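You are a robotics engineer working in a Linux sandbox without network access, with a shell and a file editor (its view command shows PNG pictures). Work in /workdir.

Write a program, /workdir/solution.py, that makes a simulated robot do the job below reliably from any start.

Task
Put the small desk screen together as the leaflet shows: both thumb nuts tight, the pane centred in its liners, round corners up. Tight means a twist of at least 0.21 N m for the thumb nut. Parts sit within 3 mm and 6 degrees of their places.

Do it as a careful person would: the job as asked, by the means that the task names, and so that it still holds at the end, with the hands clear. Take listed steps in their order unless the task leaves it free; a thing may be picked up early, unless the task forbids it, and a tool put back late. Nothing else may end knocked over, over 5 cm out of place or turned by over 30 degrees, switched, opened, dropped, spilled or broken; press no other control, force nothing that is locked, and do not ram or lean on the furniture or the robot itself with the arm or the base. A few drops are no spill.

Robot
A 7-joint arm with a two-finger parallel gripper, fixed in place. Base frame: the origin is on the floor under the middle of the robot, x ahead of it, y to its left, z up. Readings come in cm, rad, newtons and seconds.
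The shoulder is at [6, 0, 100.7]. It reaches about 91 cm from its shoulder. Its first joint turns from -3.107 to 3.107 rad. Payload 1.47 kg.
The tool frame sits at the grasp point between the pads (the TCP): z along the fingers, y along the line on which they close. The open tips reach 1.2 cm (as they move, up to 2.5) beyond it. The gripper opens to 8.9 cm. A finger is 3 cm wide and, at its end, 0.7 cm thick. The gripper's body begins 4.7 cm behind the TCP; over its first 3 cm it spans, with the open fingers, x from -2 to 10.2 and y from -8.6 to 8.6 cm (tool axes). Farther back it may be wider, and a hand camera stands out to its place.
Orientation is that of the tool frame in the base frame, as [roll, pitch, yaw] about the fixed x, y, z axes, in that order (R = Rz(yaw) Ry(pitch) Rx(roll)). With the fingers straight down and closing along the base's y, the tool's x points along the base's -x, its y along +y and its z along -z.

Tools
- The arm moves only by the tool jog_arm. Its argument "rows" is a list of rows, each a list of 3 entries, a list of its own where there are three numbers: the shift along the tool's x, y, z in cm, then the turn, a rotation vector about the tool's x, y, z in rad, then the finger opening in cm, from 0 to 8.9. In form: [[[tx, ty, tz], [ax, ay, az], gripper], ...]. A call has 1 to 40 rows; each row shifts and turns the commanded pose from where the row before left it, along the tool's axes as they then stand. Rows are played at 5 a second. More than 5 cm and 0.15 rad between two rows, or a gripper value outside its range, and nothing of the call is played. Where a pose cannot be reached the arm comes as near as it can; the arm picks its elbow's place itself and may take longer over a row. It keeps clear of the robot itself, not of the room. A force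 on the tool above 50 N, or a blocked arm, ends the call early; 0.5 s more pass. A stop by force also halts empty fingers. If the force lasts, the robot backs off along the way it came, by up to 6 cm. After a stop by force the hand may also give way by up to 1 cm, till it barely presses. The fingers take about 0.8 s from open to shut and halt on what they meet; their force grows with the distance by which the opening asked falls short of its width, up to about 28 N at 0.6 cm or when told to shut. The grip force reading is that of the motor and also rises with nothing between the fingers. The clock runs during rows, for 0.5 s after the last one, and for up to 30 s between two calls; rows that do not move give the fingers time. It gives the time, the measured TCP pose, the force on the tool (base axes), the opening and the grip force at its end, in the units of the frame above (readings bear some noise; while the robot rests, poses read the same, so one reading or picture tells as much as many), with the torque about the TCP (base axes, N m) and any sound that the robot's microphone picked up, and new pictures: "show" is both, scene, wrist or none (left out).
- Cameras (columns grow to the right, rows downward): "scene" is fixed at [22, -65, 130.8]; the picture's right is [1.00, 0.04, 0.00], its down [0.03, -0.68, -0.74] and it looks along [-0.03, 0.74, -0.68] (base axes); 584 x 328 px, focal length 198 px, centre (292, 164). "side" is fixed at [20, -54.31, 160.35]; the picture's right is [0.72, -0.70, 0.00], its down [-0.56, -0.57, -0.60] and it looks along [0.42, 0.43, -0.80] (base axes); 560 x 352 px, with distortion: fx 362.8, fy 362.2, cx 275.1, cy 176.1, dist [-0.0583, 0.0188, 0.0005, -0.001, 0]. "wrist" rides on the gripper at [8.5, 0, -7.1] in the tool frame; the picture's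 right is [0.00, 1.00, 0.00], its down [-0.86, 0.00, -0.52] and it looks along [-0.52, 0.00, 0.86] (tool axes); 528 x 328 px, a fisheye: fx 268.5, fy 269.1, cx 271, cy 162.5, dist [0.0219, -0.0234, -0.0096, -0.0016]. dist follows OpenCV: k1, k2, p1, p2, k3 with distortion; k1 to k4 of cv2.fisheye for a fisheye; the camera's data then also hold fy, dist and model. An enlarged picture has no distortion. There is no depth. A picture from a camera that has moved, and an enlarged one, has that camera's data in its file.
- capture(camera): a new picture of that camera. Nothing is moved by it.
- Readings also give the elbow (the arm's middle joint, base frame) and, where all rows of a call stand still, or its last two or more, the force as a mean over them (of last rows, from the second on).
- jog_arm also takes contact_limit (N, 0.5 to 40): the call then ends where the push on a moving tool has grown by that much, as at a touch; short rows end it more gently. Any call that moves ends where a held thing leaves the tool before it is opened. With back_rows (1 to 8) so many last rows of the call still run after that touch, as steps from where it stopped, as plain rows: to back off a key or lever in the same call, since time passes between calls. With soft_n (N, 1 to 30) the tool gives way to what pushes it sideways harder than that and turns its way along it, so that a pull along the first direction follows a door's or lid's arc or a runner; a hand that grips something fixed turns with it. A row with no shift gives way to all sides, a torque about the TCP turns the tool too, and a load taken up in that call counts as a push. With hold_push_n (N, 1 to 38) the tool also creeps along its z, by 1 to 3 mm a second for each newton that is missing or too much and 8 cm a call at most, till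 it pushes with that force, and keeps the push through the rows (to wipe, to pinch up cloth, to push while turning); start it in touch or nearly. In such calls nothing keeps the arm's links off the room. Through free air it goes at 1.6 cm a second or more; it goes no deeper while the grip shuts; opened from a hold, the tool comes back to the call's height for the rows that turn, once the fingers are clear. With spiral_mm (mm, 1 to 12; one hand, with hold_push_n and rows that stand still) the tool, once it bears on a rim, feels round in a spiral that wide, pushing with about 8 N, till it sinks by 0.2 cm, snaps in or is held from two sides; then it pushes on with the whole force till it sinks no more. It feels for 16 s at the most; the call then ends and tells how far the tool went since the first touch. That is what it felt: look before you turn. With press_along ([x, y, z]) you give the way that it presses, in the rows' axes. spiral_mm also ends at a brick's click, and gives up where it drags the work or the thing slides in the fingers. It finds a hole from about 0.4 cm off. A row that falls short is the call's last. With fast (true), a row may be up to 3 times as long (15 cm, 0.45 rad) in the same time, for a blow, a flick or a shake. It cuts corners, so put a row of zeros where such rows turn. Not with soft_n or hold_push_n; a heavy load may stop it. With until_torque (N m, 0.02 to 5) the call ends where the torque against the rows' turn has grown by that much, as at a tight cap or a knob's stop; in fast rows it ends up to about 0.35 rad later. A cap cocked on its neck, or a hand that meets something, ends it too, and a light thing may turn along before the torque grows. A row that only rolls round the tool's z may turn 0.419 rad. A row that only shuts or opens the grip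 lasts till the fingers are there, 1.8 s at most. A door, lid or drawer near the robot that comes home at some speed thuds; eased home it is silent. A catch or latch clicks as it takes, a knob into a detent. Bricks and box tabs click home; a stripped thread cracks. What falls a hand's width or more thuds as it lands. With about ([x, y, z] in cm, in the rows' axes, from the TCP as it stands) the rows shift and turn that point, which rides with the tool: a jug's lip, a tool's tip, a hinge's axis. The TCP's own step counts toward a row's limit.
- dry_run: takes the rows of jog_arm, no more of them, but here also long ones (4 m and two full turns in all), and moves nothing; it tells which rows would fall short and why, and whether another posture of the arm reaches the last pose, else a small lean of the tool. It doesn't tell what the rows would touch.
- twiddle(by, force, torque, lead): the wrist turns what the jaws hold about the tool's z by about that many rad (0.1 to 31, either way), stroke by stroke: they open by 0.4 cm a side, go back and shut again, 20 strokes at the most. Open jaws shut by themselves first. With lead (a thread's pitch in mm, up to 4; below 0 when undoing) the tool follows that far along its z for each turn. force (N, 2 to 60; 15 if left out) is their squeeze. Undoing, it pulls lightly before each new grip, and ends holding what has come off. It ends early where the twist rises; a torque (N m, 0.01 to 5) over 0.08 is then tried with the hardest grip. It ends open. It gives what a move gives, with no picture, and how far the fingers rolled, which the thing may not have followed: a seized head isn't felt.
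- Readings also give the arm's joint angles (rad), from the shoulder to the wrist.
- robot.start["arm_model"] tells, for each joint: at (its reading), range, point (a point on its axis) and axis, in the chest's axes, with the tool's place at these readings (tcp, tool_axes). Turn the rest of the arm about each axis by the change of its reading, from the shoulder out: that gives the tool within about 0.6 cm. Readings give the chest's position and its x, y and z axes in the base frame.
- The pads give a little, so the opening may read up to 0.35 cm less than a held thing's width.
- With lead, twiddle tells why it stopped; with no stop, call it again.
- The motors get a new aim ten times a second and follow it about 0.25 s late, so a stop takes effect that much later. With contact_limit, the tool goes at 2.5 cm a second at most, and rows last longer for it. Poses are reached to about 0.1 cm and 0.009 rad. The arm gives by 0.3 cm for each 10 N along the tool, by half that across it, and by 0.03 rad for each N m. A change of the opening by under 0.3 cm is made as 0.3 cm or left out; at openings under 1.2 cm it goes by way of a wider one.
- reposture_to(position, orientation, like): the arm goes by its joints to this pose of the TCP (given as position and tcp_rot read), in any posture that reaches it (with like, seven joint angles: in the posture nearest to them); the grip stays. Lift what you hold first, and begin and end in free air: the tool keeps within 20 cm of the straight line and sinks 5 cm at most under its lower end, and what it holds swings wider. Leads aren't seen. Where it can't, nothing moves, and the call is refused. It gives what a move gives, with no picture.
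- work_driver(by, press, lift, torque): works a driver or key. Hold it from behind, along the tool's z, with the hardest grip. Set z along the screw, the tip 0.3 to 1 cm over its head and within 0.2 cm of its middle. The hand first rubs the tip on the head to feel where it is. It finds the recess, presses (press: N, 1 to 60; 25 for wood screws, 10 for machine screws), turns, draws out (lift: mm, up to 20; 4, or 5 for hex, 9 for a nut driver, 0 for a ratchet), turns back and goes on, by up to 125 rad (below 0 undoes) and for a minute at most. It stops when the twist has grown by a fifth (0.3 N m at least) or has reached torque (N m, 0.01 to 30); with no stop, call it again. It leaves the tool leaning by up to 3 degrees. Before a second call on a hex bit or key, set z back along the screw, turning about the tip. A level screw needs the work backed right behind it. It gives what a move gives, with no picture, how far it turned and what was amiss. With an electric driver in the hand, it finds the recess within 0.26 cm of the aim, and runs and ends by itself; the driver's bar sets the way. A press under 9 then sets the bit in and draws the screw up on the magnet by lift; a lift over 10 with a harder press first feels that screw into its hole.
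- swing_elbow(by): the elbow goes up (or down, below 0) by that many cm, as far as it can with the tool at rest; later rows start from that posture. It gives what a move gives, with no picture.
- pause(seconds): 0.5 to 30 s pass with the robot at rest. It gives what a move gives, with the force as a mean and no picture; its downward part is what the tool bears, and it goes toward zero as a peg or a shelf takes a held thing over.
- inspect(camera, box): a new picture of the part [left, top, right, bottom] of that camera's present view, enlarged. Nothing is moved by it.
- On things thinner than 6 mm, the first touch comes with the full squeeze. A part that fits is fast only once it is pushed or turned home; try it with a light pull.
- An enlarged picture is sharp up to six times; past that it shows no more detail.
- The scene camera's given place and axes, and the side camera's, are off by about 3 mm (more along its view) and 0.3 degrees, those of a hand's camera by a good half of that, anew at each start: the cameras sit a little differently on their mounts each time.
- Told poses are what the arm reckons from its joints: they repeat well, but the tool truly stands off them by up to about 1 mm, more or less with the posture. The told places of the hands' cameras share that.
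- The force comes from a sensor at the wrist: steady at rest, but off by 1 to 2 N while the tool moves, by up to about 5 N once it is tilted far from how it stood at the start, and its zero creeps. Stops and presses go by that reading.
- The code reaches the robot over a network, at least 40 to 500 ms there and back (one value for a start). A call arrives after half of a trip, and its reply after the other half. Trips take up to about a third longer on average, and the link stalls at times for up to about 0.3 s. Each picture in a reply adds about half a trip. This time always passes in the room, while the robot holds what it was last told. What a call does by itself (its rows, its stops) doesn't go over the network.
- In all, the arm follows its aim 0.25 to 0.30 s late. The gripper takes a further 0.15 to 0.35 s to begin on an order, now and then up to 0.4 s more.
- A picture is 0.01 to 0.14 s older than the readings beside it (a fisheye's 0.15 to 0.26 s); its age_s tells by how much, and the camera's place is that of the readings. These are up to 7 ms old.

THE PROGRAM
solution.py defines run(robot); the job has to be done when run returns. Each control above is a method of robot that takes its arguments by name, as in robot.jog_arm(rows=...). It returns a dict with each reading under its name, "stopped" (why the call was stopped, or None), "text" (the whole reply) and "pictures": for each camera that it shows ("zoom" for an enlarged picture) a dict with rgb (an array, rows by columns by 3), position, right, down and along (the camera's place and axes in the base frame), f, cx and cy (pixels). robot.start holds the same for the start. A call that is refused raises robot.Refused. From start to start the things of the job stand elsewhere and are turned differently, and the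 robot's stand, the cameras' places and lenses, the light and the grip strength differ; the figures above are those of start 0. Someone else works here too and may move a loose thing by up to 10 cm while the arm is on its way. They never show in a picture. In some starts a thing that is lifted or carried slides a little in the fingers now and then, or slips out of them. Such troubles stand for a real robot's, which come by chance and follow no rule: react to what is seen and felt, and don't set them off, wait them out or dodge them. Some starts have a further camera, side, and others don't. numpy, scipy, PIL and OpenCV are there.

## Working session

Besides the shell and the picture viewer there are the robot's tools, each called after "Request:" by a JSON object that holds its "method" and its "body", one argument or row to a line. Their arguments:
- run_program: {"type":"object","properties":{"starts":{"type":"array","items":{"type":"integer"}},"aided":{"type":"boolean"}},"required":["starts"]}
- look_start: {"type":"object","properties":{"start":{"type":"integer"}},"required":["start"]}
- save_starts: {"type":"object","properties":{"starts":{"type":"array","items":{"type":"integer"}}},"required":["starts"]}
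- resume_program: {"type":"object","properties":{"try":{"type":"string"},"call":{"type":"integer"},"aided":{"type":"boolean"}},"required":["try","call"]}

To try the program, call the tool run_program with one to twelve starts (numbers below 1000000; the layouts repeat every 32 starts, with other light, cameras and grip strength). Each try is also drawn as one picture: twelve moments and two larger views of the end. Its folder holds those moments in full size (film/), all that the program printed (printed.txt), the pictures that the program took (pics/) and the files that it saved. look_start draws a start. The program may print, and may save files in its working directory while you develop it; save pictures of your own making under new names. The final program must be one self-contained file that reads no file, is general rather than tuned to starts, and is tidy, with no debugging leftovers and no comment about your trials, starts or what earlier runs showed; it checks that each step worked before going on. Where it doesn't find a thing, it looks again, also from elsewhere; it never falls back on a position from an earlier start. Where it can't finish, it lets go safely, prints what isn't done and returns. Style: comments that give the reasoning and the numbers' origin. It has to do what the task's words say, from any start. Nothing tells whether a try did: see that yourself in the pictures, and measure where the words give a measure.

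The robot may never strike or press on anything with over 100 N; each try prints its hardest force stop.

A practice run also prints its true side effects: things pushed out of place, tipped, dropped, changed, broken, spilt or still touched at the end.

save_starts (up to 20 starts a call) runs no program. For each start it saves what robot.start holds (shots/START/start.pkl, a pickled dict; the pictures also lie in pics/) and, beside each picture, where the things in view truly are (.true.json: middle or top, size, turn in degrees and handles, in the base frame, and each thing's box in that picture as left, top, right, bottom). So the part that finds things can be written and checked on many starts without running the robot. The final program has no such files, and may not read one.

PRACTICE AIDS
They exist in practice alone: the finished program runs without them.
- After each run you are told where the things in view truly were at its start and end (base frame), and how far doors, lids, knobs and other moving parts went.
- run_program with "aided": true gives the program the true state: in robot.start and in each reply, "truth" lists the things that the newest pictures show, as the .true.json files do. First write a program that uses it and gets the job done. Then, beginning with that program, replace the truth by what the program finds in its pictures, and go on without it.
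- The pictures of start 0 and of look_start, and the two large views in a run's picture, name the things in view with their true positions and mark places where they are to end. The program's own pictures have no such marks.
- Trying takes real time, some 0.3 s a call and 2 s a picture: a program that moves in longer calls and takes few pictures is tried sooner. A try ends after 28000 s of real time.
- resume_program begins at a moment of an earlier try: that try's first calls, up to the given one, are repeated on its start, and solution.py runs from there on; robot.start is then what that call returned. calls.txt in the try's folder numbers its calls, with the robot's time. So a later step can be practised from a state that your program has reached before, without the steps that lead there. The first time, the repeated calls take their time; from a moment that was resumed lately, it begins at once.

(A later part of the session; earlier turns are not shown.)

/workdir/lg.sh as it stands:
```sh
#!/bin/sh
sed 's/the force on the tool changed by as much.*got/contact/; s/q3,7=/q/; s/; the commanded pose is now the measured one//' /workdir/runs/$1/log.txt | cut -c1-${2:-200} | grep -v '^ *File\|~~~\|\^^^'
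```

Request:
{"method": "run_program", "body": {
  "starts": [3,8,9,16,20,12]
}}

```text
start 3: the program ran to its end; ended at 987 s after 305 calls; force stops 0; side effects: none; picture: runs/019_start3/film.png
truly, at the start (base frame, cm): screen foot plate middle [66.2, -14.0, 76.5], turned 115.0 degrees; screen clamp middle [68.2, 25.7, 78.6], turned -81.0 degrees; clamp liner middle [58.1, 27.4, 77.6], turned -75.0 degrees; screen clamp middle [68.7, 16.7, 78.6], turned -92.0 degrees; clamp liner middle [58.4, 22.4, 77.6], turned -107.0 degrees; frosted pane middle [68.7, -48.4, 84.7], turned -22.0 degrees; thumb nut middle [58.7, 16.9, 76.2], turned -87.0 degrees; thumb nut middle [59.0, 11.7, 76.2], turned -87.0 degrees
truly, at the end (base frame, cm): screen foot plate middle [66.1, -14.1, 76.5], turned 115.0 degrees; screen clamp middle [61.9, -5.0, 79.0], turned 115.0 degrees; clamp liner middle [59.7, -6.0, 80.8], turned 115.0 degrees; screen clamp middle [70.3, -23.2, 79.0], turned 115.0 degrees; clamp liner middle [68.1, -24.3, 80.8], turned 115.0 degrees; frosted pane middle [63.8, -15.1, 87.5], turned -65.0 degrees; thumb nut middle [73.4, -21.7, 77.4], turned 101.0 degrees; thumb nut middle [65.0, -3.6, 77.4], turned 95.0 degrees; pane stand middle [68.6, -48.5, 77.2], turned -112.0 degrees
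truly, parts that move: spray trigger turns from 0 (shut) to 19 (open) degrees: -0 at the start, -0 to -0 on the way, -0 at the end; spray nozzle turns from 0 (shut) to 90 (open) degrees: 0 at the start, 0 to 0 on the way, 0 at the end

start 8: the program ran to its end; ended at 184 s after 77 calls; force stops 0; side effects: none; picture: runs/019_start8/film.png
truly, at the start (base frame, cm): screen foot plate middle [58.2, -23.0, 76.5], turned -135.0 degrees; screen clamp middle [59.9, 19.0, 78.6], turned -62.0 degrees; clamp liner middle [49.8, 17.3, 77.6], turned -56.0 degrees; screen clamp middle [63.3, 10.6, 78.6], turned -73.0 degrees; clamp liner middle [51.6, 12.7, 77.6], turned -88.0 degrees; frosted pane middle [61.2, -50.4, 84.7], turned -6.0 degrees; thumb nut middle [53.7, 7.6, 76.2], turned -68.0 degrees; thumb nut middle [55.7, 2.8, 76.2], turned -68.0 degrees; pane stand middle [61.2, -50.4, 77.2], turned -96.0 degrees
truly, at the end (base frame, cm): screen foot plate middle [58.2, -23.1, 76.5], turned -135.0 degrees; screen clamp middle [63.6, 10.8, 78.6], turned -70.0 degrees; clamp liner middle [53.4, 10.7, 77.6], turned -64.0 degrees; screen clamp middle [59.9, 13.9, 79.6], turned -79.0 degrees; clamp liner middle [54.6, 5.9, 77.6], turned -96.0 degrees; frosted pane middle [61.2, -50.4, 84.7], turned -6.0 degrees; thumb nut middle [56.0, 0.4, 76.2], turned -77.0 degrees; thumb nut middle [57.2, -4.8, 76.2], turned -77.0 degrees; parts tray middle [61.7, 4.4, 75.5], turned -76.0 degrees; leaflet middle [87.8, -13.1, 88.3], turned -87.0 degrees
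truly, parts that move: spray trigger turns from 0 (shut) to 19 (open) degrees: -0 at the start, -0 to -0 on the way, -0 at the end; spray nozzle turns from 0 (shut) to 90 (open) degrees: 0 at the start, 0 to 0 on the way, 0 at the end

start 9: the program ran to its end; ended at 3822 s after 679 calls; force stops 0; side effects: none; picture: runs/019_start9/film.png
truly, at the start (base frame, cm): screen foot plate middle [69.4, -16.2, 76.5], turned -105.0 degrees; screen clamp middle [69.1, 25.2, 78.6], turned -84.0 degrees; clamp liner middle [59.0, 27.5, 77.6], turned -78.0 degrees; screen clamp middle [69.1, 16.2, 78.6], turned -95.0 degrees; clamp liner middle [59.1, 22.5, 77.6], turned -110.0 degrees; frosted pane middle [61.6, -47.1, 84.7], turned -16.0 degrees; thumb nut middle [59.1, 17.0, 76.2], turned -90.0 degrees; thumb nut middle [59.1, 11.8, 76.2], turned -90.0 degrees; parts tray middle [65.6, 19.5, 75.5], turned -90.0 degrees
truly, at the end (base frame, cm): screen foot plate middle [69.4, -16.2, 76.5], turned -105.0 degrees; screen clamp middle [71.9, -6.5, 79.0], turned -105.0 degrees; clamp liner middle [74.3, -7.1, 80.8], turned 75.0 degrees; screen clamp middle [66.6, -25.8, 79.0], turned -105.0 degrees; clamp liner middle [69.0, -26.5, 80.8], turned 75.0 degrees; frosted pane middle [74.9, -16.6, 81.4], turned 75.0 degrees; thumb nut middle [68.7, -5.6, 77.4], turned -2.0 degrees; thumb nut middle [63.5, -24.9, 77.4], turned 60.0 degrees
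truly, parts that move: spray trigger turns from 0 (shut) to 19 (open) degrees: -0 at the start, -0 to -0 on the way, -0 at the end; spray nozzle turns from 0 (shut) to 90 (open) degrees: 0 at the start, 0 to 0 on the way, 0 at the end

start 16: the program ran to its end; ended at 193 s after 92 calls; force stops 0; side effects: none; picture: runs/019_start16/film.png
truly, at the start (base frame, cm): screen foot plate middle [71.4, -10.7, 76.5], turned 82.0 degrees; screen clamp middle [68.8, 31.5, 78.6], turned -72.0 degrees; clamp liner middle [58.5, 31.6, 77.6], turned -66.0 degrees; screen clamp middle [70.6, 22.7, 78.6], turned -83.0 degrees; clamp liner middle [59.5, 26.7, 77.6], turned -98.0 degrees; frosted pane middle [67.7, -40.7, 84.7], turned 28.0 degrees; thumb nut middle [60.7, 21.3, 76.2], turned -78.0 degrees; thumb nut middle [61.8, 16.3, 76.2], turned -78.0 degrees
truly, at the end (base frame, cm): screen foot plate middle [71.5, -12.4, 76.5], turned 79.0 degrees; screen clamp middle [69.0, 31.0, 78.9], turned -72.0 degrees; clamp liner middle [59.3, 28.9, 77.6], turned -71.0 degrees; screen clamp middle [69.8, -22.2, 79.0], turned 79.0 degrees; clamp liner middle [60.0, 23.9, 77.6], turned -103.0 degrees; frosted pane middle [67.7, -40.8, 84.7], turned 27.0 degrees; thumb nut middle [60.7, 18.4, 76.2], turned -83.0 degrees; thumb nut middle [61.4, 13.2, 76.2], turned -83.0 degrees; parts tray middle [66.8, 21.7, 75.5], turned -82.0 degrees; paper ball middle [78.0, 71.0, 76.6], turned -90.0 degrees
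truly, parts that move: spray trigger turns from 0 (shut) to 19 (open) degrees: -0 at the start, -0 to -0 on the way, -0 at the end; spray nozzle turns from 0 (shut) to 90 (open) degrees: 0 at the start, 0 to 0 on the way, 0 at the end

start 20: the program ran to its end; ended at 1110 s after 328 calls; force stops 0; side effects: none; picture: runs/019_start20/film.png
truly, at the start (base frame, cm): screen foot plate middle [70.4, -20.0, 76.5], turned 79.0 degrees; screen clamp middle [73.4, 22.8, 78.6], turned -83.0 degrees; clamp liner middle [63.3, 25.0, 77.6], turned -77.0 degrees; screen clamp middle [73.5, 13.8, 78.6], turned -94.0 degrees; clamp liner middle [63.4, 20.0, 77.6], turned -109.0 degrees; frosted pane middle [72.0, -50.5, 84.7], turned -19.0 degrees; thumb nut middle [63.5, 14.5, 76.2], turned -89.0 degrees; thumb nut middle [63.5, 9.3, 76.2], turned -89.0 degrees; parts tray middle [69.9, 17.0, 75.5], turned -89.0 degrees
truly, at the end (base frame, cm): screen foot plate middle [70.4, -20.0, 76.5], turned 79.0 degrees; screen clamp middle [68.6, -29.8, 79.0], turned 80.0 degrees; clamp liner middle [66.1, -29.4, 80.8], turned 79.0 degrees; screen clamp middle [72.4, -10.2, 79.0], turned 80.0 degrees; clamp liner middle [69.9, -9.7, 80.8], turned 79.0 degrees; frosted pane middle [68.0, -19.7, 87.5], turned -101.0 degrees; thumb nut middle [75.6, -10.8, 77.4], turned 80.0 degrees; thumb nut middle [71.8, -30.5, 77.4], turned 65.0 degrees
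truly, parts that move: spray trigger turns from 0 (shut) to 19 (open) degrees: -0 at the start, -0 to -0 on the way, -0 at the end; spray nozzle turns from 0 (shut) to 90 (open) degrees: 0 at the start, 0 to 0 on the way, 0 at the end

start 12: the program ran to its end; ended at 973 s after 300 calls; force stops 0; side effects: none; picture: runs/019_start12/film.png
truly, at the start (base frame, cm): screen foot plate middle [69.4, -14.9, 76.5], turned -98.0 degrees; screen clamp middle [71.5, 26.3, 78.6], turned -83.0 degrees; clamp liner middle [61.5, 28.4, 77.6], turned -77.0 degrees; screen clamp middle [71.6, 17.2, 78.6], turned -94.0 degrees; clamp liner middle [61.5, 23.4, 77.6], turned -109.0 degrees; frosted pane middle [58.6, -45.8, 84.7], turned -2.0 degrees; thumb nut middle [61.6, 17.9, 76.2], turned -89.0 degrees; thumb nut middle [61.7, 12.7, 76.2], turned -89.0 degrees; parts tray middle [68.1, 20.5, 75.5], turned -89.0 degrees
truly, at the end (base frame, cm): screen foot plate middle [69.3, -14.9, 76.5], turned -98.0 degrees; screen clamp middle [67.8, -24.7, 79.0], turned -98.0 degrees; clamp liner middle [73.2, -5.3, 80.8], turned 82.0 degrees; screen clamp middle [70.8, -5.0, 79.0], turned -99.0 degrees; clamp liner middle [70.3, -25.1, 80.8], turned 82.0 degrees; frosted pane middle [71.7, -15.2, 87.5], turned -98.0 degrees; thumb nut middle [64.5, -24.3, 77.4], turned 5.0 degrees; thumb nut middle [67.4, -4.5, 77.4], turned 55.0 degrees; leaflet middle [92.7, -13.6, 88.3], turned -86.0 degrees; pane stand middle [58.6, -45.6, 77.2], turned -92.0 degrees
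truly, parts that move: spray trigger turns from 0 (shut) to 19 (open) degrees: -0 at the start, -0 to -0 on the way, -0 at the end; spray nozzle turns from 0 (shut) to 90 (open) degrees: 0 at the start, 0 to 0 on the way, 0 at the end
```

```bash
cd /workdir; for s in 3 8 9 16 20 12; do echo == $s; grep -h 'Trouble\|Stopped\|Error\|together\|PANE off' runs/019_start$s/log.txt | cut -c1-150; done; ./lg.sh 019_start8 190 | tail -45
```

```text
== 3
   PANE off [0.2, 0.07, 0.11] yaw -0.1 lean 0.6 [-0.5  -0.33 -0.1 ]
   PANE off [0.04, 0.02, 0.1] yaw 0.6 lean 0.4 [ 0.08 -0.37  0.57]
The screen is put together.
== 8
Trouble: the clamp is not seen in the fingers.
Trouble: a move was stopped: stopped in row 3: the force on the tool changed by as much as was asked; the commanded pose now lies on the row's line, a
Trouble: a move was stopped: stopped in row 3: the force on the tool changed by as much as was asked; the commanded pose now lies on the row's line, a
Trouble: a move was stopped: stopped in row 3: the force on the tool changed by as much as was asked; the commanded pose now lies on the row's line, a
Trouble: a move was stopped: stopped in row 3: the force on the tool changed by as much as was asked; the commanded pose now lies on the row's line, a
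Trouble: a move was stopped: stopped in row 3: the force on the tool changed by as much as was asked; the commanded pose now lies on the row's line, a
Trouble: a move was stopped: stopped in row 3: the force on the tool changed by as much as was asked; the commanded pose now lies on the row's line, a
Trouble: a move was stopped: stopped in row 3: the force on the tool changed by as much as was asked; the commanded pose now lies on the row's line, a
Trouble: a move was stopped: stopped in row 3: the force on the tool changed by as much as was asked; the commanded pose now lies on the row's line, a
Trouble: a move was stopped: stopped in row 3: the force on the tool changed by as much as was asked; the commanded pose now lies on the row's line, a
Stopped: a move was stopped: stopped in row 3: the force on the tool changed by as much as was asked; the commanded pose now lies on the row's line, a
== 9
Trouble: the pane is not in its place.
Trouble: not found: foot plate.
Trouble: not found: foot plate.
Trouble: not found: foot plate.
Trouble: not found: foot plate.
Trouble: not found: foot plate.
Trouble: not found: foot plate.
Trouble: not found: foot plate.
Trouble: not found: foot plate.
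Trouble: not found: foot plate.
Stopped: not found: foot plate. Not done: pane.
== 16
Trouble: the foot plate is not where it was.
Trouble: a move was stopped: stopped in row 3: the force on the tool changed by as much as was asked; the commanded pose now lies on the row's line, a
Trouble: a move was stopped: stopped in row 3: the force on the tool changed by as much as was asked; the commanded pose now lies on the row's line, a
Trouble: a move was stopped: stopped in row 3: the force on the tool changed by as much as was asked; the commanded pose now lies on the row's line, a
Trouble: a move was stopped: stopped in row 3: the force on the tool changed by as much as was asked; the commanded pose now lies on the row's line, a
Trouble: a move was stopped: stopped in row 3: the force on the tool changed by as much as was asked; the commanded pose now lies on the row's line, a
Trouble: a move was stopped: stopped in row 3: the force on the tool changed by as much as was asked; the commanded pose now lies on the row's line, a
Trouble: a move was stopped: stopped in row 3: the force on the tool changed by as much as was asked; the commanded pose now lies on the row's line, a
Trouble: a move was stopped: stopped in row 3: the force on the tool changed by as much as was asked; the commanded pose now lies on the row's line, a
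Trouble: a move was stopped: stopped in row 3: the force on the tool changed by as much as was asked; the commanded pose now lies on the row's line, a
Stopped: a move was stopped: stopped in row 3: the force on the tool changed by as much as was asked; the commanded pose now lies on the row's line, a
== 20
Trouble: the part slipped out of the fingers.
   PANE off [-0.12, -0.07, 0.05] yaw -0.4 lean 0.7 [ 0.64  0.23 -0.4 ]
The screen is put together.
== 12
   PANE off [0.47, -0.08, 0.22] yaw 0.1 lean 1.0 [-0.99  0.08  0.1 ]
   PANE off [-0.01, 0.02, 0.07] yaw 0.1 lean 0.2 [0.19 0.12 0.13]
The screen is put together.
  #40 jog_ n=11 {'contact_limit': 20} t=122.6 p=[60.88, 14.09, 86.2] F=[0.3, -0.7, -2.1] T=[0.1, -0.03, 0.03] w=3.07 g=27.8 q-0.8,1.1,-2.4 
   carry at 2.5
  #42 jog_ n=3 {'contact_limit': 8} t=125.3 p=[60.77, 14.03, 81.19] F=[0.1, -1.1, -0.3] T=[0.11, 0.11, 0.06] w=3.07 g=28.0 q-0.7,1.0,-2.4 ["stopped in row 3: contact"]
Trouble: a move was stopped: stopped in row 3: contact.
t: 125.3 | position: [60.77, 14.03, 81.19] | tcp_rot: [-3.141, 0.298, -2.957] | wrist_force: [0.1, -1.1, -0.3] | wrist_torque: [0.11, 0.11, 0.06] | width: 3.07 | grip_force: 28.0 | joint ang
  #44 jog_ n=11 {'contact_limit': 20} t=129.4 p=[60.76, 14.07, 86.18] F=[0.3, -0.9, -2.2] T=[0.12, -0.01, 0.05] w=3.07 g=27.8 q-0.8,1.1,-2.5 
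   carry at 2.5
  #46 jog_ n=3 {'contact_limit': 8} t=131.8 p=[60.85, 14.02, 81.22] F=[0.5, -0.5, -1.8] T=[0.07, 0.01, 0.04] w=3.07 g=27.8 q-0.7,1.0,-2.4 ["stopped in row 3: contact"]
Trouble: a move was stopped: stopped in row 3: contact.
t: 131.8 | position: [60.85, 14.02, 81.22] | tcp_rot: [-3.142, 0.302, -2.956] | wrist_force: [0.5, -0.5, -1.8] | wrist_torque: [0.07, 0.01, 0.04] | width: 3.07 | grip_force: 27.8 | joint ang
  #48 jog_ n=11 {'contact_limit': 20} t=136.0 p=[60.86, 14.0, 86.17] F=[-0.1, -0.8, -2.4] T=[0.1, -0.09, 0.03] w=3.07 g=28.1 q-0.8,1.1,-2.5 
   carry at 2.5
  #50 jog_ n=3 {'contact_limit': 8} t=138.6 p=[60.88, 14.11, 81.13] F=[0.2, -0.8, 0.3] T=[0.11, 0.1, 0.04] w=3.04 g=27.8 q-0.7,1.0,-2.4 ["stopped in row 3: contact"]
Trouble: a move was stopped: stopped in row 3: contact.
t: 138.6 | position: [60.88, 14.11, 81.13] | tcp_rot: [3.14, 0.293, -2.959] | wrist_force: [0.2, -0.8, 0.3] | wrist_torque: [0.11, 0.1, 0.04] | width: 3.04 | grip_force: 27.8 | joint angles:
  #52 jog_ n=11 {'contact_limit': 20} t=142.7 p=[60.87, 14.1, 86.13] F=[0.4, -0.6, -2.1] T=[0.08, -0.01, 0.03] w=3.04 g=28.1 q-0.8,1.1,-2.5 
   carry at 2.5
  #54 jog_ n=3 {'contact_limit': 8} t=145.3 p=[60.82, 14.1, 81.12] F=[-0.5, -0.7, 0.1] T=[0.05, 0.07, 0.04] w=3.04 g=28.2 q-0.7,1.0,-2.4 ["stopped in row 3: contact"]
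Trouble: a move was stopped: stopped in row 3: contact.
t: 145.3 | position: [60.82, 14.1, 81.12] | tcp_rot: [3.142, 0.286, -2.956] | wrist_force: [-0.5, -0.7, 0.1] | wrist_torque: [0.05, 0.07, 0.04] | width: 3.04 | grip_force: 28.2 | joint angle
  #56 jog_ n=11 {'contact_limit': 20} t=149.5 p=[60.86, 14.14, 86.1] F=[0.0, -0.9, -2.0] T=[0.13, -0.05, 0.03] w=3.04 g=27.5 q-0.8,1.1,-2.5 
   carry at 2.5
  #58 jog_ n=3 {'contact_limit': 8} t=152.0 p=[60.81, 14.05, 81.17] F=[0.5, -0.8, -1.8] T=[0.11, 0.01, 0.04] w=3.04 g=27.6 q-0.7,0.9,-2.4 ["stopped in row 3: contact"]
Trouble: a move was stopped: stopped in row 3: contact.
t: 152.0 | position: [60.81, 14.05, 81.17] | tcp_rot: [-3.14, 0.291, -2.955] | wrist_force: [0.5, -0.8, -1.8] | wrist_torque: [0.11, 0.01, 0.04] | width: 3.04 | grip_force: 27.6 | joint angl
  #60 jog_ n=11 {'contact_limit': 20} t=156.4 p=[60.75, 14.07, 86.09] F=[0.2, -0.7, -2.2] T=[0.1, -0.04, 0.04] w=3.04 g=28.1 q-0.7,1.1,-2.5 
   carry at 2.5
  #62 jog_ n=3 {'contact_limit': 8} t=159.0 p=[60.8, 14.11, 81.17] F=[0.1, -0.8, -0.1] T=[0.12, 0.08, 0.04] w=3.04 g=28.0 q-0.6,0.9,-2.4 ["stopped in row 3: contact"]
Trouble: a move was stopped: stopped in row 3: contact.
t: 159.0 | position: [60.8, 14.11, 81.17] | tcp_rot: [-3.138, 0.295, -2.953] | wrist_force: [0.1, -0.8, -0.1] | wrist_torque: [0.12, 0.08, 0.04] | width: 3.04 | grip_force: 28.0 | joint angl
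  #64 jog_ n=11 {'contact_limit': 20} t=163.2 p=[60.81, 14.11, 86.11] F=[0.2, -0.7, -2.5] T=[0.1, -0.05, 0.03] w=3.04 g=28.0 q-0.7,1.1,-2.5 
   carry at 2.5
  #66 jog_ n=3 {'contact_limit': 8} t=165.6 p=[60.77, 14.09, 81.15] F=[0.5, -0.7, -0.6] T=[0.08, 0.06, 0.03] w=3.04 g=27.9 q-0.6,0.9,-2.4 ["stopped in row 3: contact"]
Trouble: a move was stopped: stopped in row 3: contact.
t: 165.6 | position: [60.77, 14.09, 81.15] | tcp_rot: [-3.138, 0.295, -2.953] | wrist_force: [0.5, -0.7, -0.6] | wrist_torque: [0.08, 0.06, 0.03] | width: 3.04 | grip_force: 27.9 | joint ang
  #68 jog_ n=11 {'contact_limit': 20} t=169.7 p=[60.72, 14.13, 86.15] F=[0.5, -1.0, -1.9] T=[0.14, 0.01, 0.04] w=3.04 g=27.9 q-0.7,1.1,-2.5 
   carry at 2.5
  #70 jog_ n=3 {'contact_limit': 8} t=172.3 p=[60.79, 14.08, 81.14] F=[0.3, -0.8, -0.3] T=[0.1, 0.07, 0.05] w=3.04 g=27.6 q-0.6,0.9,-2.4 ["stopped in row 3: contact"]
Trouble: a move was stopped: stopped in row 3: contact.
t: 172.3 | position: [60.79, 14.08, 81.14] | tcp_rot: [-3.141, 0.294, -2.953] | wrist_force: [0.3, -0.8, -0.3] | wrist_torque: [0.1, 0.07, 0.05] | width: 3.04 | grip_force: 27.6 | joint angl
Stopped: a move was stopped: stopped in row 3: contact. Not done: clamp 1, clamp 2, thumb nut 1, thumb nut 2, liner 1, liner 2, pane.
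  #72 jog_ n=11 {'contact_limit': 20} t=176.4 p=[60.85, 14.04, 86.14] F=[0.1, -1.0, -1.9] T=[0.13, -0.04, 0.04] w=3.04 g=28.0 q-0.7,1.0,-2.5 
   carry at 2.5
  #74 jog_ n=3 {'contact_limit': 8} t=179.1 p=[60.8, 14.11, 81.1] F=[-0.3, -0.9, 0.0] T=[0.07, 0.06, 0.04] w=3.04 g=28.0 q-0.6,0.9,-2.4 ["stopped in row 3: contact"]
  #75 jog_ n=40 {'contact_limit': 5} t=180.6 p=[60.81, 14.12, 81.09] F=[0.3, -0.7, -0.2] T=[0.1, 0.02, 0.03] w=3.04 g=27.7 q-0.6,0.9,-2.4 ["stopped in row 4: contact"]
```

View /workdir/runs/019_start8/film.png

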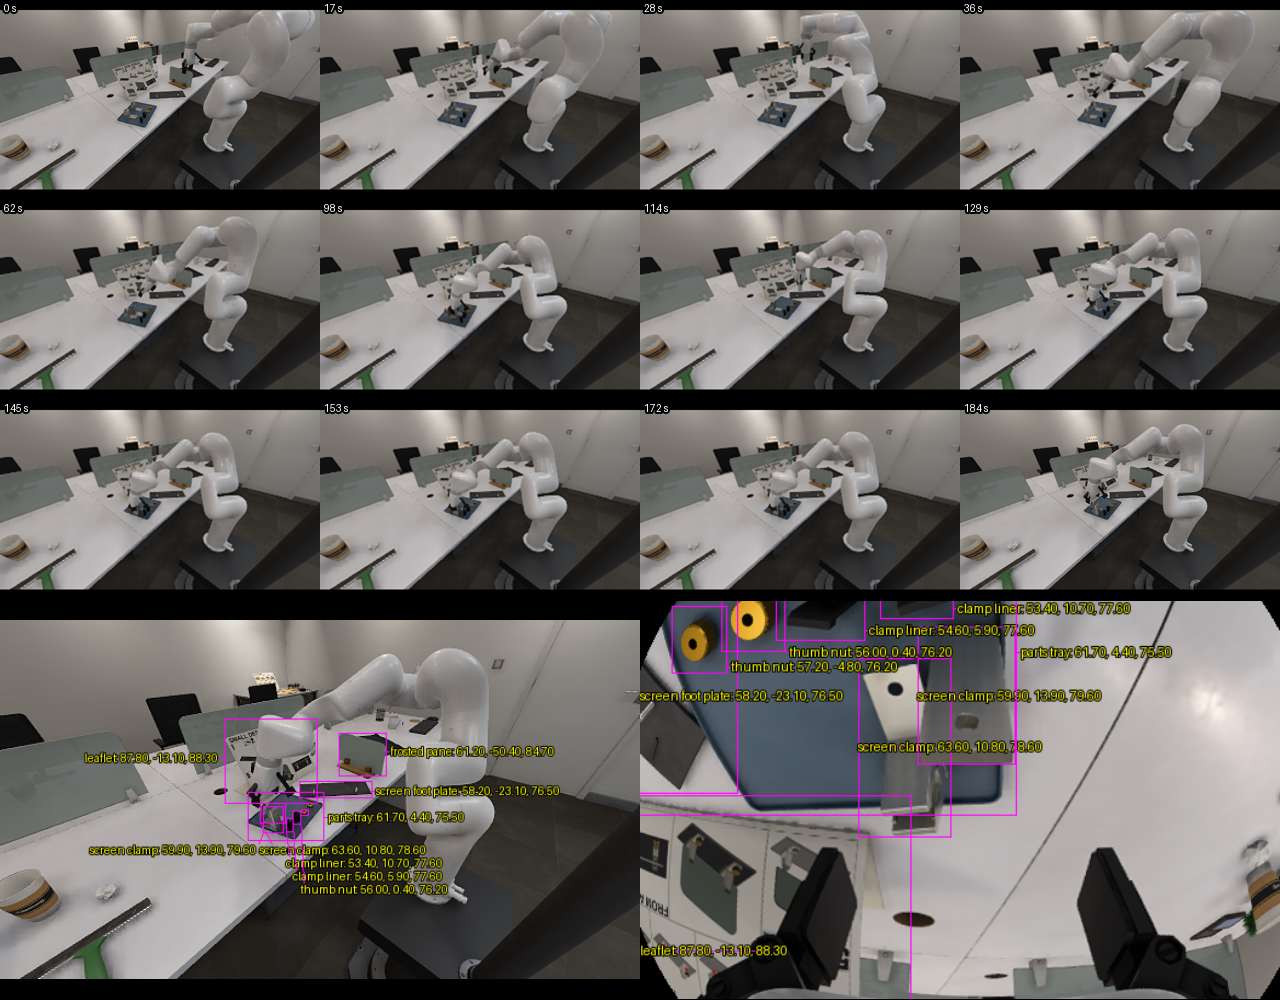

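```bash
cd /workdir && ./lg.sh 019_start8 180 | head -48; echo; echo ==== 16; ./lg.sh 019_start16 180 | grep -v '^t: ' | head -60 | tail -48
```

```text
FIT 0 foot plate foot plate [58.29, -22.76, 74.66] yaw -134.8 lean 0.1 share 0.87 n 565
FIT 1 foot plate foot plate [58.38, -22.8, 74.6] yaw -134.6 lean 0.0 share 0.88 n 581
FIT 2 tray tray [58.87, 12.66, 74.35] yaw 112.2 lean 0.0 share 0.97 n 195
FIT 3 tray tray [59.18, 12.31, 73.73] yaw 112.1 lean 0.1 share 0.95 n 171
FIT 4 pane pane [64.64, -24.44, 76.27] yaw 45.2 lean 0.1 share 0.48 n 329
FIT 5 pane pane [61.07, -50.59, 75.96] yaw 174.6 lean 0.1 share 0.80 n 264
FIT 6 pane pane [61.17, -50.65, 75.87] yaw 174.5 lean 0.1 share 0.90 n 254
FIT 7 clamp clamp [60.14, 9.72, 75.06] yaw -72.9 lean 0.0 share 0.89 n 554
FIT 7 clamp clamp [56.98, 17.49, 75.1] yaw -62.2 lean 0.1 share 0.86 n 690
FIT 8 thumb nut thumb nut [53.71, 7.63, 75.01] yaw -0.0 lean 0.0 share 0.88 n 177
FIT 8 thumb nut thumb nut [55.69, 2.8, 74.98] yaw 10.0 lean 0.0 share 0.88 n 186
FIT 9 liner liner [51.51, 12.73, 74.61] yaw 91.9 lean 0.1 share 0.83 n 186
FIT 9 liner liner [49.62, 17.44, 74.68] yaw 125.2 lean 0.1 share 0.78 n 386
  #14 jog_ n=3 {'contact_limit': 8} t=52.5 p=[65.54, 11.43, 85.02] F=[0.0, -0.3, 0.1] T=[0.04, -0.02, 0.01] w=4.53 g=0.2 q0.1,0.1,3.1 
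FIT 10 clamp clamp [59.35, 10.12, 74.61] yaw -67.4 lean 0.1 share 0.15 n 448
FIT 11 examine clamp [55.71, 13.19, 75.18] yaw -79.4 lean 0.2 share 0.88 n 1196
FIT 12 examine clamp [55.71, 13.19, 75.18] yaw -79.4 lean 0.2 share 0.88 n 1196
  #22 jog_ n=4 {'contact_limit': 8} t=93.5 p=[60.58, 14.09, 85.0] F=[0.2, -0.2, -0.5] T=[0.02, 0.01, 0.02] w=4.5 g=0.1 q-0.8,1.1,-2.4 
FIT 13 clamp clamp [55.89, 13.1, 75.17] yaw -79.4 lean 0.1 share 0.93 n 406
  #25 jog_ n=13 {'contact_limit': 6} t=98.4 p=[60.77, 14.02, 79.05] F=[0.0, -0.9, -0.4] T=[0.11, -0.01, 0.04] w=4.5 g=0.1 q-0.7,1.0,-2.3 
FIT 14 held clamp [55.89, 13.03, 75.23] yaw -79.6 lean 0.1 share 0.69 n 303
   in hand change [-0.01  0.05  0.06] [ 0.05 -0.08 -0.07]
  #28 jog_ n=3 {'contact_limit': 12} t=102.4 p=[60.76, 13.96, 80.05] F=[-0.1, -0.6, -2.1] T=[0.08, -0.03, 0.02] w=3.32 g=27.8 q-0.7,1.0,-2.3 
   carry at 2.5
FIT 15 at_foot plate foot plate [58.35, -23.28, 74.88] yaw -135.1 lean 0.3 share 0.83 n 482
FIT 16 at_foot plate foot plate [58.35, -23.28, 74.88] yaw -135.1 lean 0.3 share 0.83 n 482
   vs expected [0.36, 0.32, 0.28] yaw -0.5 lean 0.2
FIT 17 held clamp [61.01, -15.77, 79.8] yaw -134.7 lean 5.8 share 0.36 n 281
Trouble: the clamp is not seen in the fingers.
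t: 108.0 | position: [64.04, -19.27, 82.54] | tcp_rot: [-3.141, 0.302, 2.365] | wrist_force: [0.2, -0.6, -1.8] | wrist_torque: [0.05, -0.02, 0.03] | width: 3.07 | grip_force: 28.0 
  #36 jog_ n=11 {'contact_limit': 20} t=113.6 p=[64.09, -19.27, 87.52] F=[0.3, -0.9, -1.7] T=[0.1, 0.0, 0.04] w=3.07 g=28.3 q-1.0,0.9,-2.1 
   carry at 2.5
  #38 jog_ n=3 {'contact_limit': 8} t=118.4 p=[60.91, 14.11, 81.21] F=[0.6, -0.6, -0.1] T=[0.13, 0.07, 0.04] w=3.07 g=28.2 q-0.7,1.0,-2.3 ["stopped in row 3: contact"]
Trouble: a move was stopped: stopped in row 3: contact.
t: 118.4 | position: [60.91, 14.11, 81.21] | tcp_rot: [-3.14, 0.303, -2.958] | wrist_force: [0.6, -0.6, -0.1] | wrist_torque: [0.13, 0.07, 0.04] | width: 3.07 | grip_force: 28.2 | 
  #40 jog_ n=11 {'contact_limit': 20} t=122.6 p=[60.88, 14.09, 86.2] F=[0.3, -0.7, -2.1] T=[0.1, -0.03, 0.03] w=3.07 g=27.8 q-0.8,1.1,-2.4 
   carry at 2.5
  #42 jog_ n=3 {'contact_limit': 8} t=125.3 p=[60.77, 14.03, 81.19] F=[0.1, -1.1, -0.3] T=[0.11, 0.11, 0.06] w=3.07 g=28.0 q-0.7,1.0,-2.4 ["stopped in row 3: contact"]
Trouble: a move was stopped: stopped in row 3: contact.
t: 125.3 | position: [60.77, 14.03, 81.19] | tcp_rot: [-3.141, 0.298, -2.957] | wrist_force: [0.1, -1.1, -0.3] | wrist_torque: [0.11, 0.11, 0.06] | width: 3.07 | grip_force: 28.0 |
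  #44 jog_ n=11 {'contact_limit': 20} t=129.4 p=[60.76, 14.07, 86.18] F=[0.3, -0.9, -2.2] T=[0.12, -0.01, 0.05] w=3.07 g=27.8 q-0.8,1.1,-2.5 
   carry at 2.5
  #46 jog_ n=3 {'contact_limit': 8} t=131.8 p=[60.85, 14.02, 81.22] F=[0.5, -0.5, -1.8] T=[0.07, 0.01, 0.04] w=3.07 g=27.8 q-0.7,1.0,-2.4 ["stopped in row 3: contact"]
Trouble: a move was stopped: stopped in row 3: contact.
t: 131.8 | position: [60.85, 14.02, 81.22] | tcp_rot: [-3.142, 0.302, -2.956] | wrist_force: [0.5, -0.5, -1.8] | wrist_torque: [0.07, 0.01, 0.04] | width: 3.07 | grip_force: 27.8 |
  #48 jog_ n=11 {'contact_limit': 20} t=136.0 p=[60.86, 14.0, 86.17] F=[-0.1, -0.8, -2.4] T=[0.1, -0.09, 0.03] w=3.07 g=28.1 q-0.8,1.1,-2.5 
   carry at 2.5
  #50 jog_ n=3 {'contact_limit': 8} t=138.6 p=[60.88, 14.11, 81.13] F=[0.2, -0.8, 0.3] T=[0.11, 0.1, 0.04] w=3.04 g=27.8 q-0.7,1.0,-2.4 ["stopped in row 3: contact"]

==== 16
FIT 9 liner liner [59.59, 26.79, 75.62] yaw 81.9 lean 0.0 share 0.84 n 161
FIT 10 clamp clamp [67.02, 22.33, 75.65] yaw -83.1 lean 0.2 share 0.84 n 439
  #16 jog_ n=14 {'contact_limit': 6} t=55.0 p=[72.56, 23.0, 79.57] F=[0.1, 0.5, 0.3] T=[-0.08, 0.02, -0.01] w=4.49 g=0.1 q-0.1,1.0,-2.6 
FIT 11 held clamp [67.0, 22.36, 75.66] yaw -82.7 lean 0.2 share 0.90 n 325
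   in hand change [-0.01 -0.06  0.02] [-0.34 -0.07  0.3 ]
  #19 jog_ n=3 {'contact_limit': 12} t=58.3 p=[72.63, 23.02, 80.63] F=[0.0, 0.3, -1.8] T=[-0.04, 0.0, 0.0] w=3.32 g=27.9 q-0.1,1.0,-2.6 
   carry at 2.5
FIT 12 at_foot plate foot plate [71.69, -10.64, 75.41] yaw 82.1 lean 0.2 share 0.99 n 499
FIT 13 at_foot plate foot plate [71.69, -10.64, 75.41] yaw 82.1 lean 0.2 share 0.99 n 499
   vs expected [-0.01, -0.16, -0.17] yaw 0.0 lean 0.2
FIT 14 held clamp [74.03, -17.43, 79.59] yaw 82.4 lean 0.6 share 0.94 n 326
   in hand change [-0.01 -0.01  0.01] [0.06 0.3  0.09]
  #27 jog_ n=3 {'contact_limit': 8} t=71.8 p=[68.14, -20.24, 82.92] F=[-0.1, 0.4, -1.4] T=[-0.07, -0.01, -0.01] w=3.32 g=28.3 q-0.7,0.6,0.1 
   settle [ 0.01 -0.1  -0.08] [-0.16 -0.13 -0.21]
   settle [-0.    0.04  0.04] [ 0.38 -0.09  0.25]
   settle [-0.07  0.01 -0.11] [-0.2   0.4  -0.26]
  #32 jog_ n=23 {'contact_limit': 4} t=81.6 p=[68.08, -20.22, 80.01] F=[0.4, 0.1, 0.4] T=[-0.04, 0.07, 0.0] w=3.32 g=27.3 q-0.7,0.5,0.1 ["stopped in row 22: contact"]
TOUCH left 0.09 [0.4 0.1 0.4]
  HOP [0. 0.] left 0.09
FIT 15 placed clamp [73.54, -20.98, 76.03] yaw 82.0 lean 0.3 share 0.92 n 439
   rolls {0: np.float64(0.92), -0.08: np.float64(0.58), 0.08: np.float64(0.66)}
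   PLACED off [0.01, 0.14, 0.05] yaw -0.2 lean 0.3
FIT 16 at_foot plate foot plate [71.69, -10.67, 75.4] yaw 82.1 lean 0.1 share 0.98 n 247
   vs expected [-0.03, 0.0, -0.0] yaw -0.0 lean 0.1
  #38 jog_ n=4 {'contact_limit': 8} t=95.8 p=[70.81, 32.24, 85.59] F=[0.1, 0.0, -0.3] T=[0.01, 0.04, 0.0] w=4.35 g=0.2 q0.1,1.0,-2.7 
FIT 17 clamp clamp [65.26, 30.49, 75.65] yaw -72.1 lean 0.2 share 0.92 n 427
  #41 jog_ n=14 {'contact_limit': 6} t=100.8 p=[70.49, 32.13, 79.5] F=[0.2, -0.2, 0.0] T=[0.02, 0.03, 0.0] w=4.35 g=0.0 q0.1,1.0,-2.7 
FIT 18 held clamp [65.28, 30.48, 75.66] yaw -71.8 lean 0.0 share 0.92 n 320
   in hand change [-0.01 -0.01 -0.01] [-0.17 -0.1   0.36]
  #44 jog_ n=3 {'contact_limit': 12} t=104.4 p=[70.42, 32.2, 80.49] F=[-0.1, 0.0, -1.6] T=[0.0, -0.01, 0.0] w=3.28 g=28.1 q0.1,1.0,-2.7 
   carry at 2.5
FIT 19 at_foot plate foot plate [72.13, -11.23, 75.44] yaw 80.5 lean 0.1 share 0.33 n 370
FIT 20 at_foot plate foot plate [72.13, -11.23, 75.44] yaw 80.5 lean 0.1 share 0.33 n 370
   vs expected [-0.52, -0.52, 0.03] yaw -1.6 lean 0.1
Trouble: the foot plate is not where it was.
  #51 jog_ n=11 {'contact_limit': 20} t=119.0 p=[71.7, 1.57, 88.13] F=[0.2, -0.4, -1.7] T=[0.07, 0.07, -0.02] w=3.04 g=27.7 q-0.3,0.5,0.4 
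   carry at 2.5
  #53 jog_ n=4 {'contact_limit': 8} t=128.0 p=[70.87, 31.76, 82.28] F=[1.0, -3.3, 0.1] T=[-0.1, -0.09, -0.07] w=3.04 g=27.2 q0.1,1.0,-2.7 ["stopped in row 3: contact"]
Trouble: a move was stopped: stopped in row 3: contact.
  #55 jog_ n=11 {'contact_limit': 20} t=132.0 p=[70.75, 31.99, 87.26] F=[0.4, -0.2, -1.6] T=[0.03, 0.07, 0.0] w=3.04 g=27.9 q0.1,1.0,-2.7 
   carry at 2.5
  #57 jog_ n=5 {'contact_limit': 8} t=134.6 p=[70.8, 32.01, 82.56] F=[0.1, 0.3, 1.0] T=[0.13, 0.01, -0.02] w=3.04 g=27.9 q0.1,0.9,-2.7 ["stopped in row 3: contact"]
Trouble: a move was stopped: stopped in row 3: contact.
  #59 jog_ n=11 {'contact_limit': 20} t=138.7 p=[70.81, 32.03, 87.47] F=[0.0, -0.3, -1.5] T=[0.04, 0.02, -0.01] w=3.04 g=27.4 q0.2,0.9,-2.8 
   carry at 2.5
  #61 jog_ n=5 {'contact_limit': 8} t=141.4 p=[70.66, 32.06, 82.53] F=[0.1, 0.4, 0.8] T=[0.09, 0.01, -0.01] w=3.04 g=28.0 q0.1,0.9,-2.7 ["stopped in row 3: contact"]
Trouble: a move was stopped: stopped in row 3: contact.
  #63 jog_ n=11 {'contact_limit': 20} t=145.4 p=[70.69, 32.04, 87.47] F=[0.0, -0.2, -1.6] T=[0.03, 0.02, 0.0] w=3.04 g=28.2 q0.2,0.9,-2.8 
```

```bash
cd /workdir && python3 - <<'E'
import cv2,glob,numpy as np
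f=lambda r,n: cv2.resize(cv2.imread(glob.glob(f'runs/{r}/o{n:03d}_*')[0]),(400,400))
cv2.imwrite('v.png',np.vstack([np.hstack([f('019_start8',n) for n in (14,15,17)]),np.hstack([f('019_start16',n) for n in (18,19,20)])]))
E
./lg.sh 019_start9 170 | grep -v '^t: ' | grep -A32 'pane_near' | head -50
```

```text
FIT 61 pane_near pane [61.58, -46.97, 76.22] yaw 163.5 lean 0.1 share 0.84 n 173
   vs expected [0.0, -0.22, -0.01] yaw 0.1 lean 0.3 tilt 9.17
  #318 jog_ n=14 {'contact_limit': 6} t=946.2 p=[61.5, -46.95, 90.64] F=[0.5, -0.4, -0.1] T=[0.08, 0.06, 0.02] w=3.53 g=0.0 q-0.7,-0.1,-0.5 
FIT 62 held pane [61.62, -46.82, 76.23] yaw 163.4 lean 0.1 share 1.00 n 36
   in hand change [0.21 0.22 0.06] [-0.21  0.21 -0.12]
  #321 jog_ n=10 {'contact_limit': 15} t=951.0 p=[61.5, -46.99, 95.1] F=[0.3, -0.5, -4.1] T=[0.1, 0.02, 0.02] w=0.61 g=27.8 q-0.7,-0.1,-0.5 
   carry at 2.5
FIT 63 at_pair of clamps pair of clamps [69.31, -16.2, 75.26] yaw -105.3 lean 0.1 share 0.86 n 777
FIT 64 at_pair of clamps pair of clamps [69.31, -16.2, 75.26] yaw -105.3 lean 0.1 share 0.86 n 777
   vs expected [-0.09, -0.16, 0.11] yaw -0.2 lean 0.2
FIT 65 held pane [66.68, -15.6, 85.51] yaw -105.3 lean 0.1 share 0.97 n 36
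   in hand change [ 0.08 -0.01  0.07] [-0.17 -0.02 -0.05]
  #331 jog_ n=3 {'contact_limit': 8} t=964.0 p=[71.89, -16.68, 99.04] F=[0.4, 0.1, -4.2] T=[0.01, 0.03, 0.02] w=0.61 g=27.5 q-0.4,0.3,-1.5 
   settle [-0.06  0.04  0.04] [-0.12 -0.2  -0.02]
   settle [-0.09  0.04  0.02] [ 0.32  0.1  -0.07]
   settle [0.01 0.06 0.01] [ 0.32  0.1  -0.07]
  #336 jog_ n=40 {'contact_limit': 4} t=971.9 p=[72.0, -16.6, 97.52] F=[0.8, 0.2, -1.7] T=[0.0, 0.13, 0.03] w=0.61 g=28.0 q-0.4,0.3,-1.6 ["stopped in row 12: contact"]
TOUCH left 4.16 [ 0.8  0.2 -1.7]
  #337 jog_ n=32 {'contact_limit': 4} t=973.4 p=[71.96, -16.61, 97.5] F=[0.6, 0.8, -1.1] T=[-0.08, 0.06, 0.02] w=0.61 g=27.4 q-0.4,0.3,-1.6 ["stopped in row 5: contact"]
TOUCH left 4.14 [ 0.6  0.8 -1.1]
  HOP [0. 0.] left 4.14
  #338 jog_ n=4 {'contact_limit': 20} t=974.9 p=[71.99, -16.67, 98.66] F=[0.4, -0.1, -3.8] T=[0.02, 0.03, 0.03] w=0.61 g=27.9 q-0.4,0.3,-1.5 
FIT 66 held pane [71.8, -16.82, 84.33] yaw -105.2 lean 0.3 share 0.97 n 36
   in hand change [0.05 0.02 0.02] [-0.21  0.04 -0.06]
  #341 jog_ n=2 {'contact_limit': 8} t=977.2 p=[72.08, -16.71, 99.01] F=[0.3, -0.6, -3.5] T=[0.1, 0.05, 0.04] w=0.61 g=27.4 q-0.4,0.3,-1.5 
   settle [0.07 0.01 0.03] [-0.59  0.12  0.47]
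   settle [-0.02  0.08  0.01] [ 0.11  0.05 -0.08]
   settle [0.02 0.01 0.02] [ 0.11  0.05 -0.03]
  #345 jog_ n=39 {'contact_limit': 4} t=983.8 p=[72.09, -16.62, 97.55] F=[0.2, -0.2, -1.7] T=[-0.04, 0.02, 0.02] w=0.61 g=28.0 q-0.4,0.3,-1.6 ["stopped in row 11: contact
TOUCH left 4.2 [ 0.2 -0.2 -1.7]
  #346 jog_ n=32 {'contact_limit': 4} t=985.3 p=[72.08, -16.6, 97.55] F=[0.4, -0.6, -1.1] T=[0.02, 0.04, 0.02] w=0.61 g=27.6 q-0.4,0.3,-1.6 ["stopped in row 4: contact"]
TOUCH left 4.2 [ 0.4 -0.6 -1.1]
  HOP [0.  0.1] left 4.2
```

View /workdir/v.png

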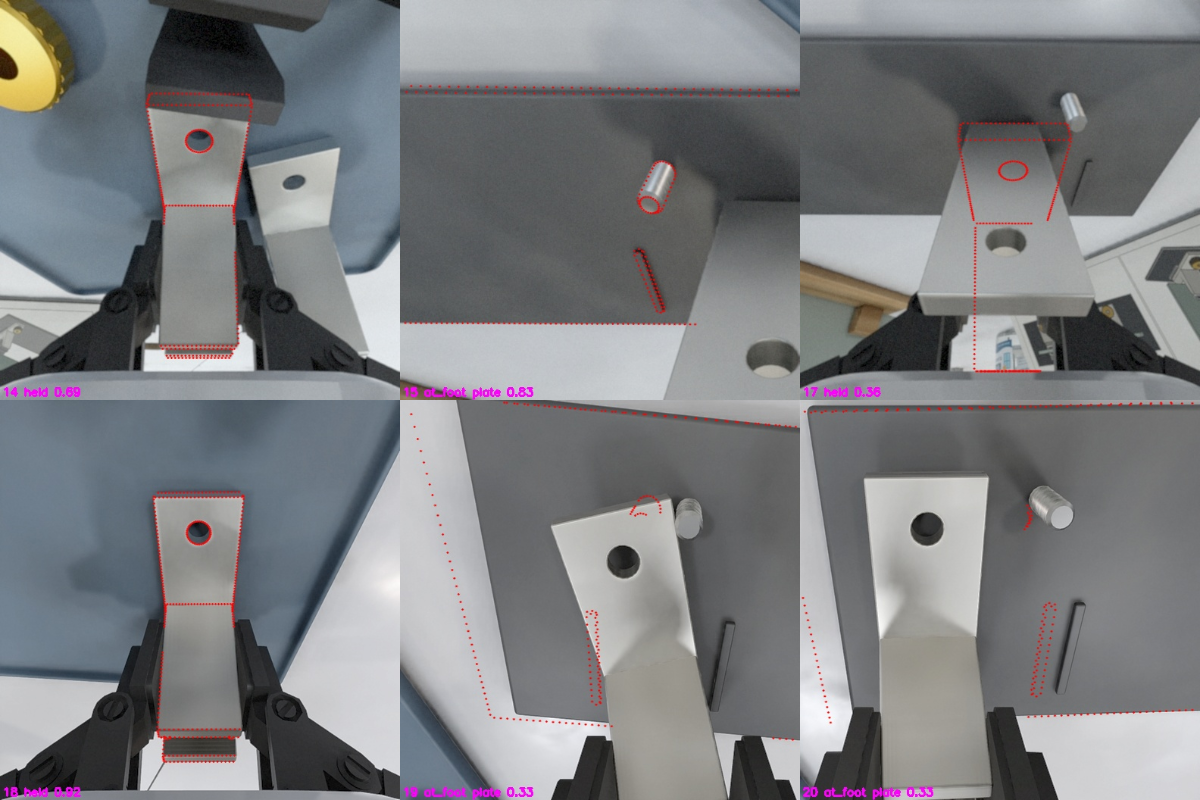

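```bash
cd /workdir && ./lg.sh 019_start9 150 | grep -v '^t: ' | grep -A150 'pane_near' | grep -v settle | grep 'HOP\|change\|Trouble\|pane_in\|held' | head -40; ./lg.sh 019_start9 150 | grep -B14 -m1 'pane_in'; python3 - <<'E'
import cv2,glob,numpy as np
r='019_start9'
f=lambda n: cv2.resize(cv2.imread(glob.glob(f'runs/{r}/o{n:03d}_*')[0]),(400,400))
n=int(sorted(glob.glob(f'runs/{r}/o*pane_in*'))[0].split('/o')[1][:3])
cv2.imwrite('v.png',np.vstack([np.hstack([f(n) for n in (61,62,63)]),np.hstack([f(k) for k in (64,66,n)])]))
E
```

```text
FIT 62 held pane [61.62, -46.82, 76.23] yaw 163.4 lean 0.1 share 1.00 n 36
   in hand change [0.21 0.22 0.06] [-0.21  0.21 -0.12]
FIT 65 held pane [66.68, -15.6, 85.51] yaw -105.3 lean 0.1 share 0.97 n 36
   in hand change [ 0.08 -0.01  0.07] [-0.17 -0.02 -0.05]
  HOP [0. 0.] left 4.14
FIT 66 held pane [71.8, -16.82, 84.33] yaw -105.2 lean 0.3 share 0.97 n 36
   in hand change [0.05 0.02 0.02] [-0.21  0.04 -0.06]
  HOP [0.  0.1] left 4.2
FIT 67 held pane [71.9, -16.85, 84.35] yaw -105.2 lean 0.2 share 0.97 n 36
   in hand change [0.06 0.01 0.05] [-0.24  0.01 -0.05]
  HOP [ 0.  -0.1] left 4.2
FIT 68 held pane [71.72, -16.75, 84.35] yaw -105.2 lean 0.2 share 1.00 n 36
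   in hand change [0.07 0.01 0.01] [-0.19  0.03 -0.02]
  HOP [0.1 0. ] left 4.23
FIT 69 held pane [71.82, -16.98, 84.34] yaw -105.2 lean 0.2 share 1.00 n 36
   in hand change [0.06 0.01 0.04] [-0.17 -0.03 -0.03]
  HOP [-0.1  0. ] left 4.26
FIT 70 held pane [71.84, -16.79, 84.3] yaw -105.2 lean 0.3 share 1.00 n 36
   in hand change [0.06 0.01 0.02] [-0.17  0.03 -0.04]
  HOP [-0.   0.2] left 4.27
FIT 71 held pane [72.02, -16.92, 84.28] yaw -105.2 lean 0.2 share 1.00 n 36
   in hand change [ 0.05  0.01 -0.  ] [-0.26 -0.   -0.04]
  HOP [ 0.  -0.2] left 4.26
FIT 72 held pane [71.68, -16.8, 84.29] yaw -105.2 lean 0.2 share 1.00 n 36
   in hand change [0.07 0.01 0.03] [-0.15  0.03 -0.02]
  HOP [ 0.14 -0.14] left 4.27
FIT 73 held pane [71.64, -16.99, 84.33] yaw -105.4 lean 0.2 share 0.94 n 36
   in hand change [0.07 0.01 0.01] [-0.21 -0.04 -0.01]
  HOP [-0.14  0.14] left 4.28
FIT 74 held pane [71.87, -16.73, 84.31] yaw -105.4 lean 0.3 share 1.00 n 36
   in hand change [ 0.02  0.02 -0.  ] [-0.26  0.02 -0.08]
  HOP [0.14 0.14] left 4.21
FIT 75 held pane [71.8, -17.09, 84.4] yaw -105.3 lean 0.5 share 1.00 n 36
   in hand change [0.06 0.01 0.04] [-0.22 -0.06 -0.03]
  HOP [-0.14 -0.14] left 4.27
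FIT 76 held pane [71.69, -16.75, 84.37] yaw -105.3 lean 0.3 share 0.97 n 36
   in hand change [0.07 0.   0.05] [-0.15  0.05  0.  ]
  HOP [ 0.2 -0. ] left 4.31
  HOP [-0.2 -0. ] left 4.28
  #452 jog_ n=4 {'contact_limit': 20} t=1124.9 p=[72.26, -15.8, 98.49] F=[0.5, 0.0, -4.2] T=[0.05, 0.05, 0.02] w=0.61 g=28.0 q-0.4,0.3,-1.5 
FIT 78 held pane [71.8, -16.72, 84.27] yaw -105.3 lean 0.3 share 1.00 n 36
   in hand change [ 0.07  0.01 -0.  ] [-0.15  0.08 -0.03]
  #455 jog_ n=2 {'contact_limit': 8} t=1127.3 p=[72.56, -16.07, 98.77] F=[0.3, 0.3, -3.7] T=[-0.01, 0.04, 0.02] w=0.61 g=27.8 q-0.4,0.3,-1.5 
   settle [ 0.06 -0.03 -0.08] [-0.2   0.2   0.07]
   settle [-0.06 -0.09  0.02] [-0.23  0.09  0.05]
   settle [0.07 0.1  0.  ] [ 0.2  -0.31  0.  ]
  #460 jog_ n=40 {'contact_limit': 4} t=1137.9 p=[72.59, -15.95, 95.21] F=[2.1, -0.2, -3.9] T=[-0.06, -0.07, 0.12] w=0.61 g=28.1 q-0.4,0.3,-1.6 ["stop
TOUCH left 1.99 [ 2.1 -0.2 -3.9]
  #461 jog_ n=17 {'contact_limit': 12} t=1142.0 p=[72.71, -16.12, 93.08] F=[4.9, -0.8, -1.8] T=[-0.2, -0.49, 0.07] w=0.61 g=27.8 q-0.4,0.3,-1.6 
TOUCH left -0.14 [ 4.9 -0.8 -1.8]
  HOP [-0.   0.3] left -0.14
  #462 jog_ n=7 {'contact_limit': 7} t=1144.1 p=[72.78, -16.1, 92.17] F=[5.8, -1.7, -2.4] T=[-0.17, -0.62, 0.06] w=0.61 g=27.6 q-0.5,0.3,-1.6 
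FIT 79 pane_in pane [71.99, -16.39, 80.02] yaw -105.5 lean 0.6 share 0.56 n 195
```

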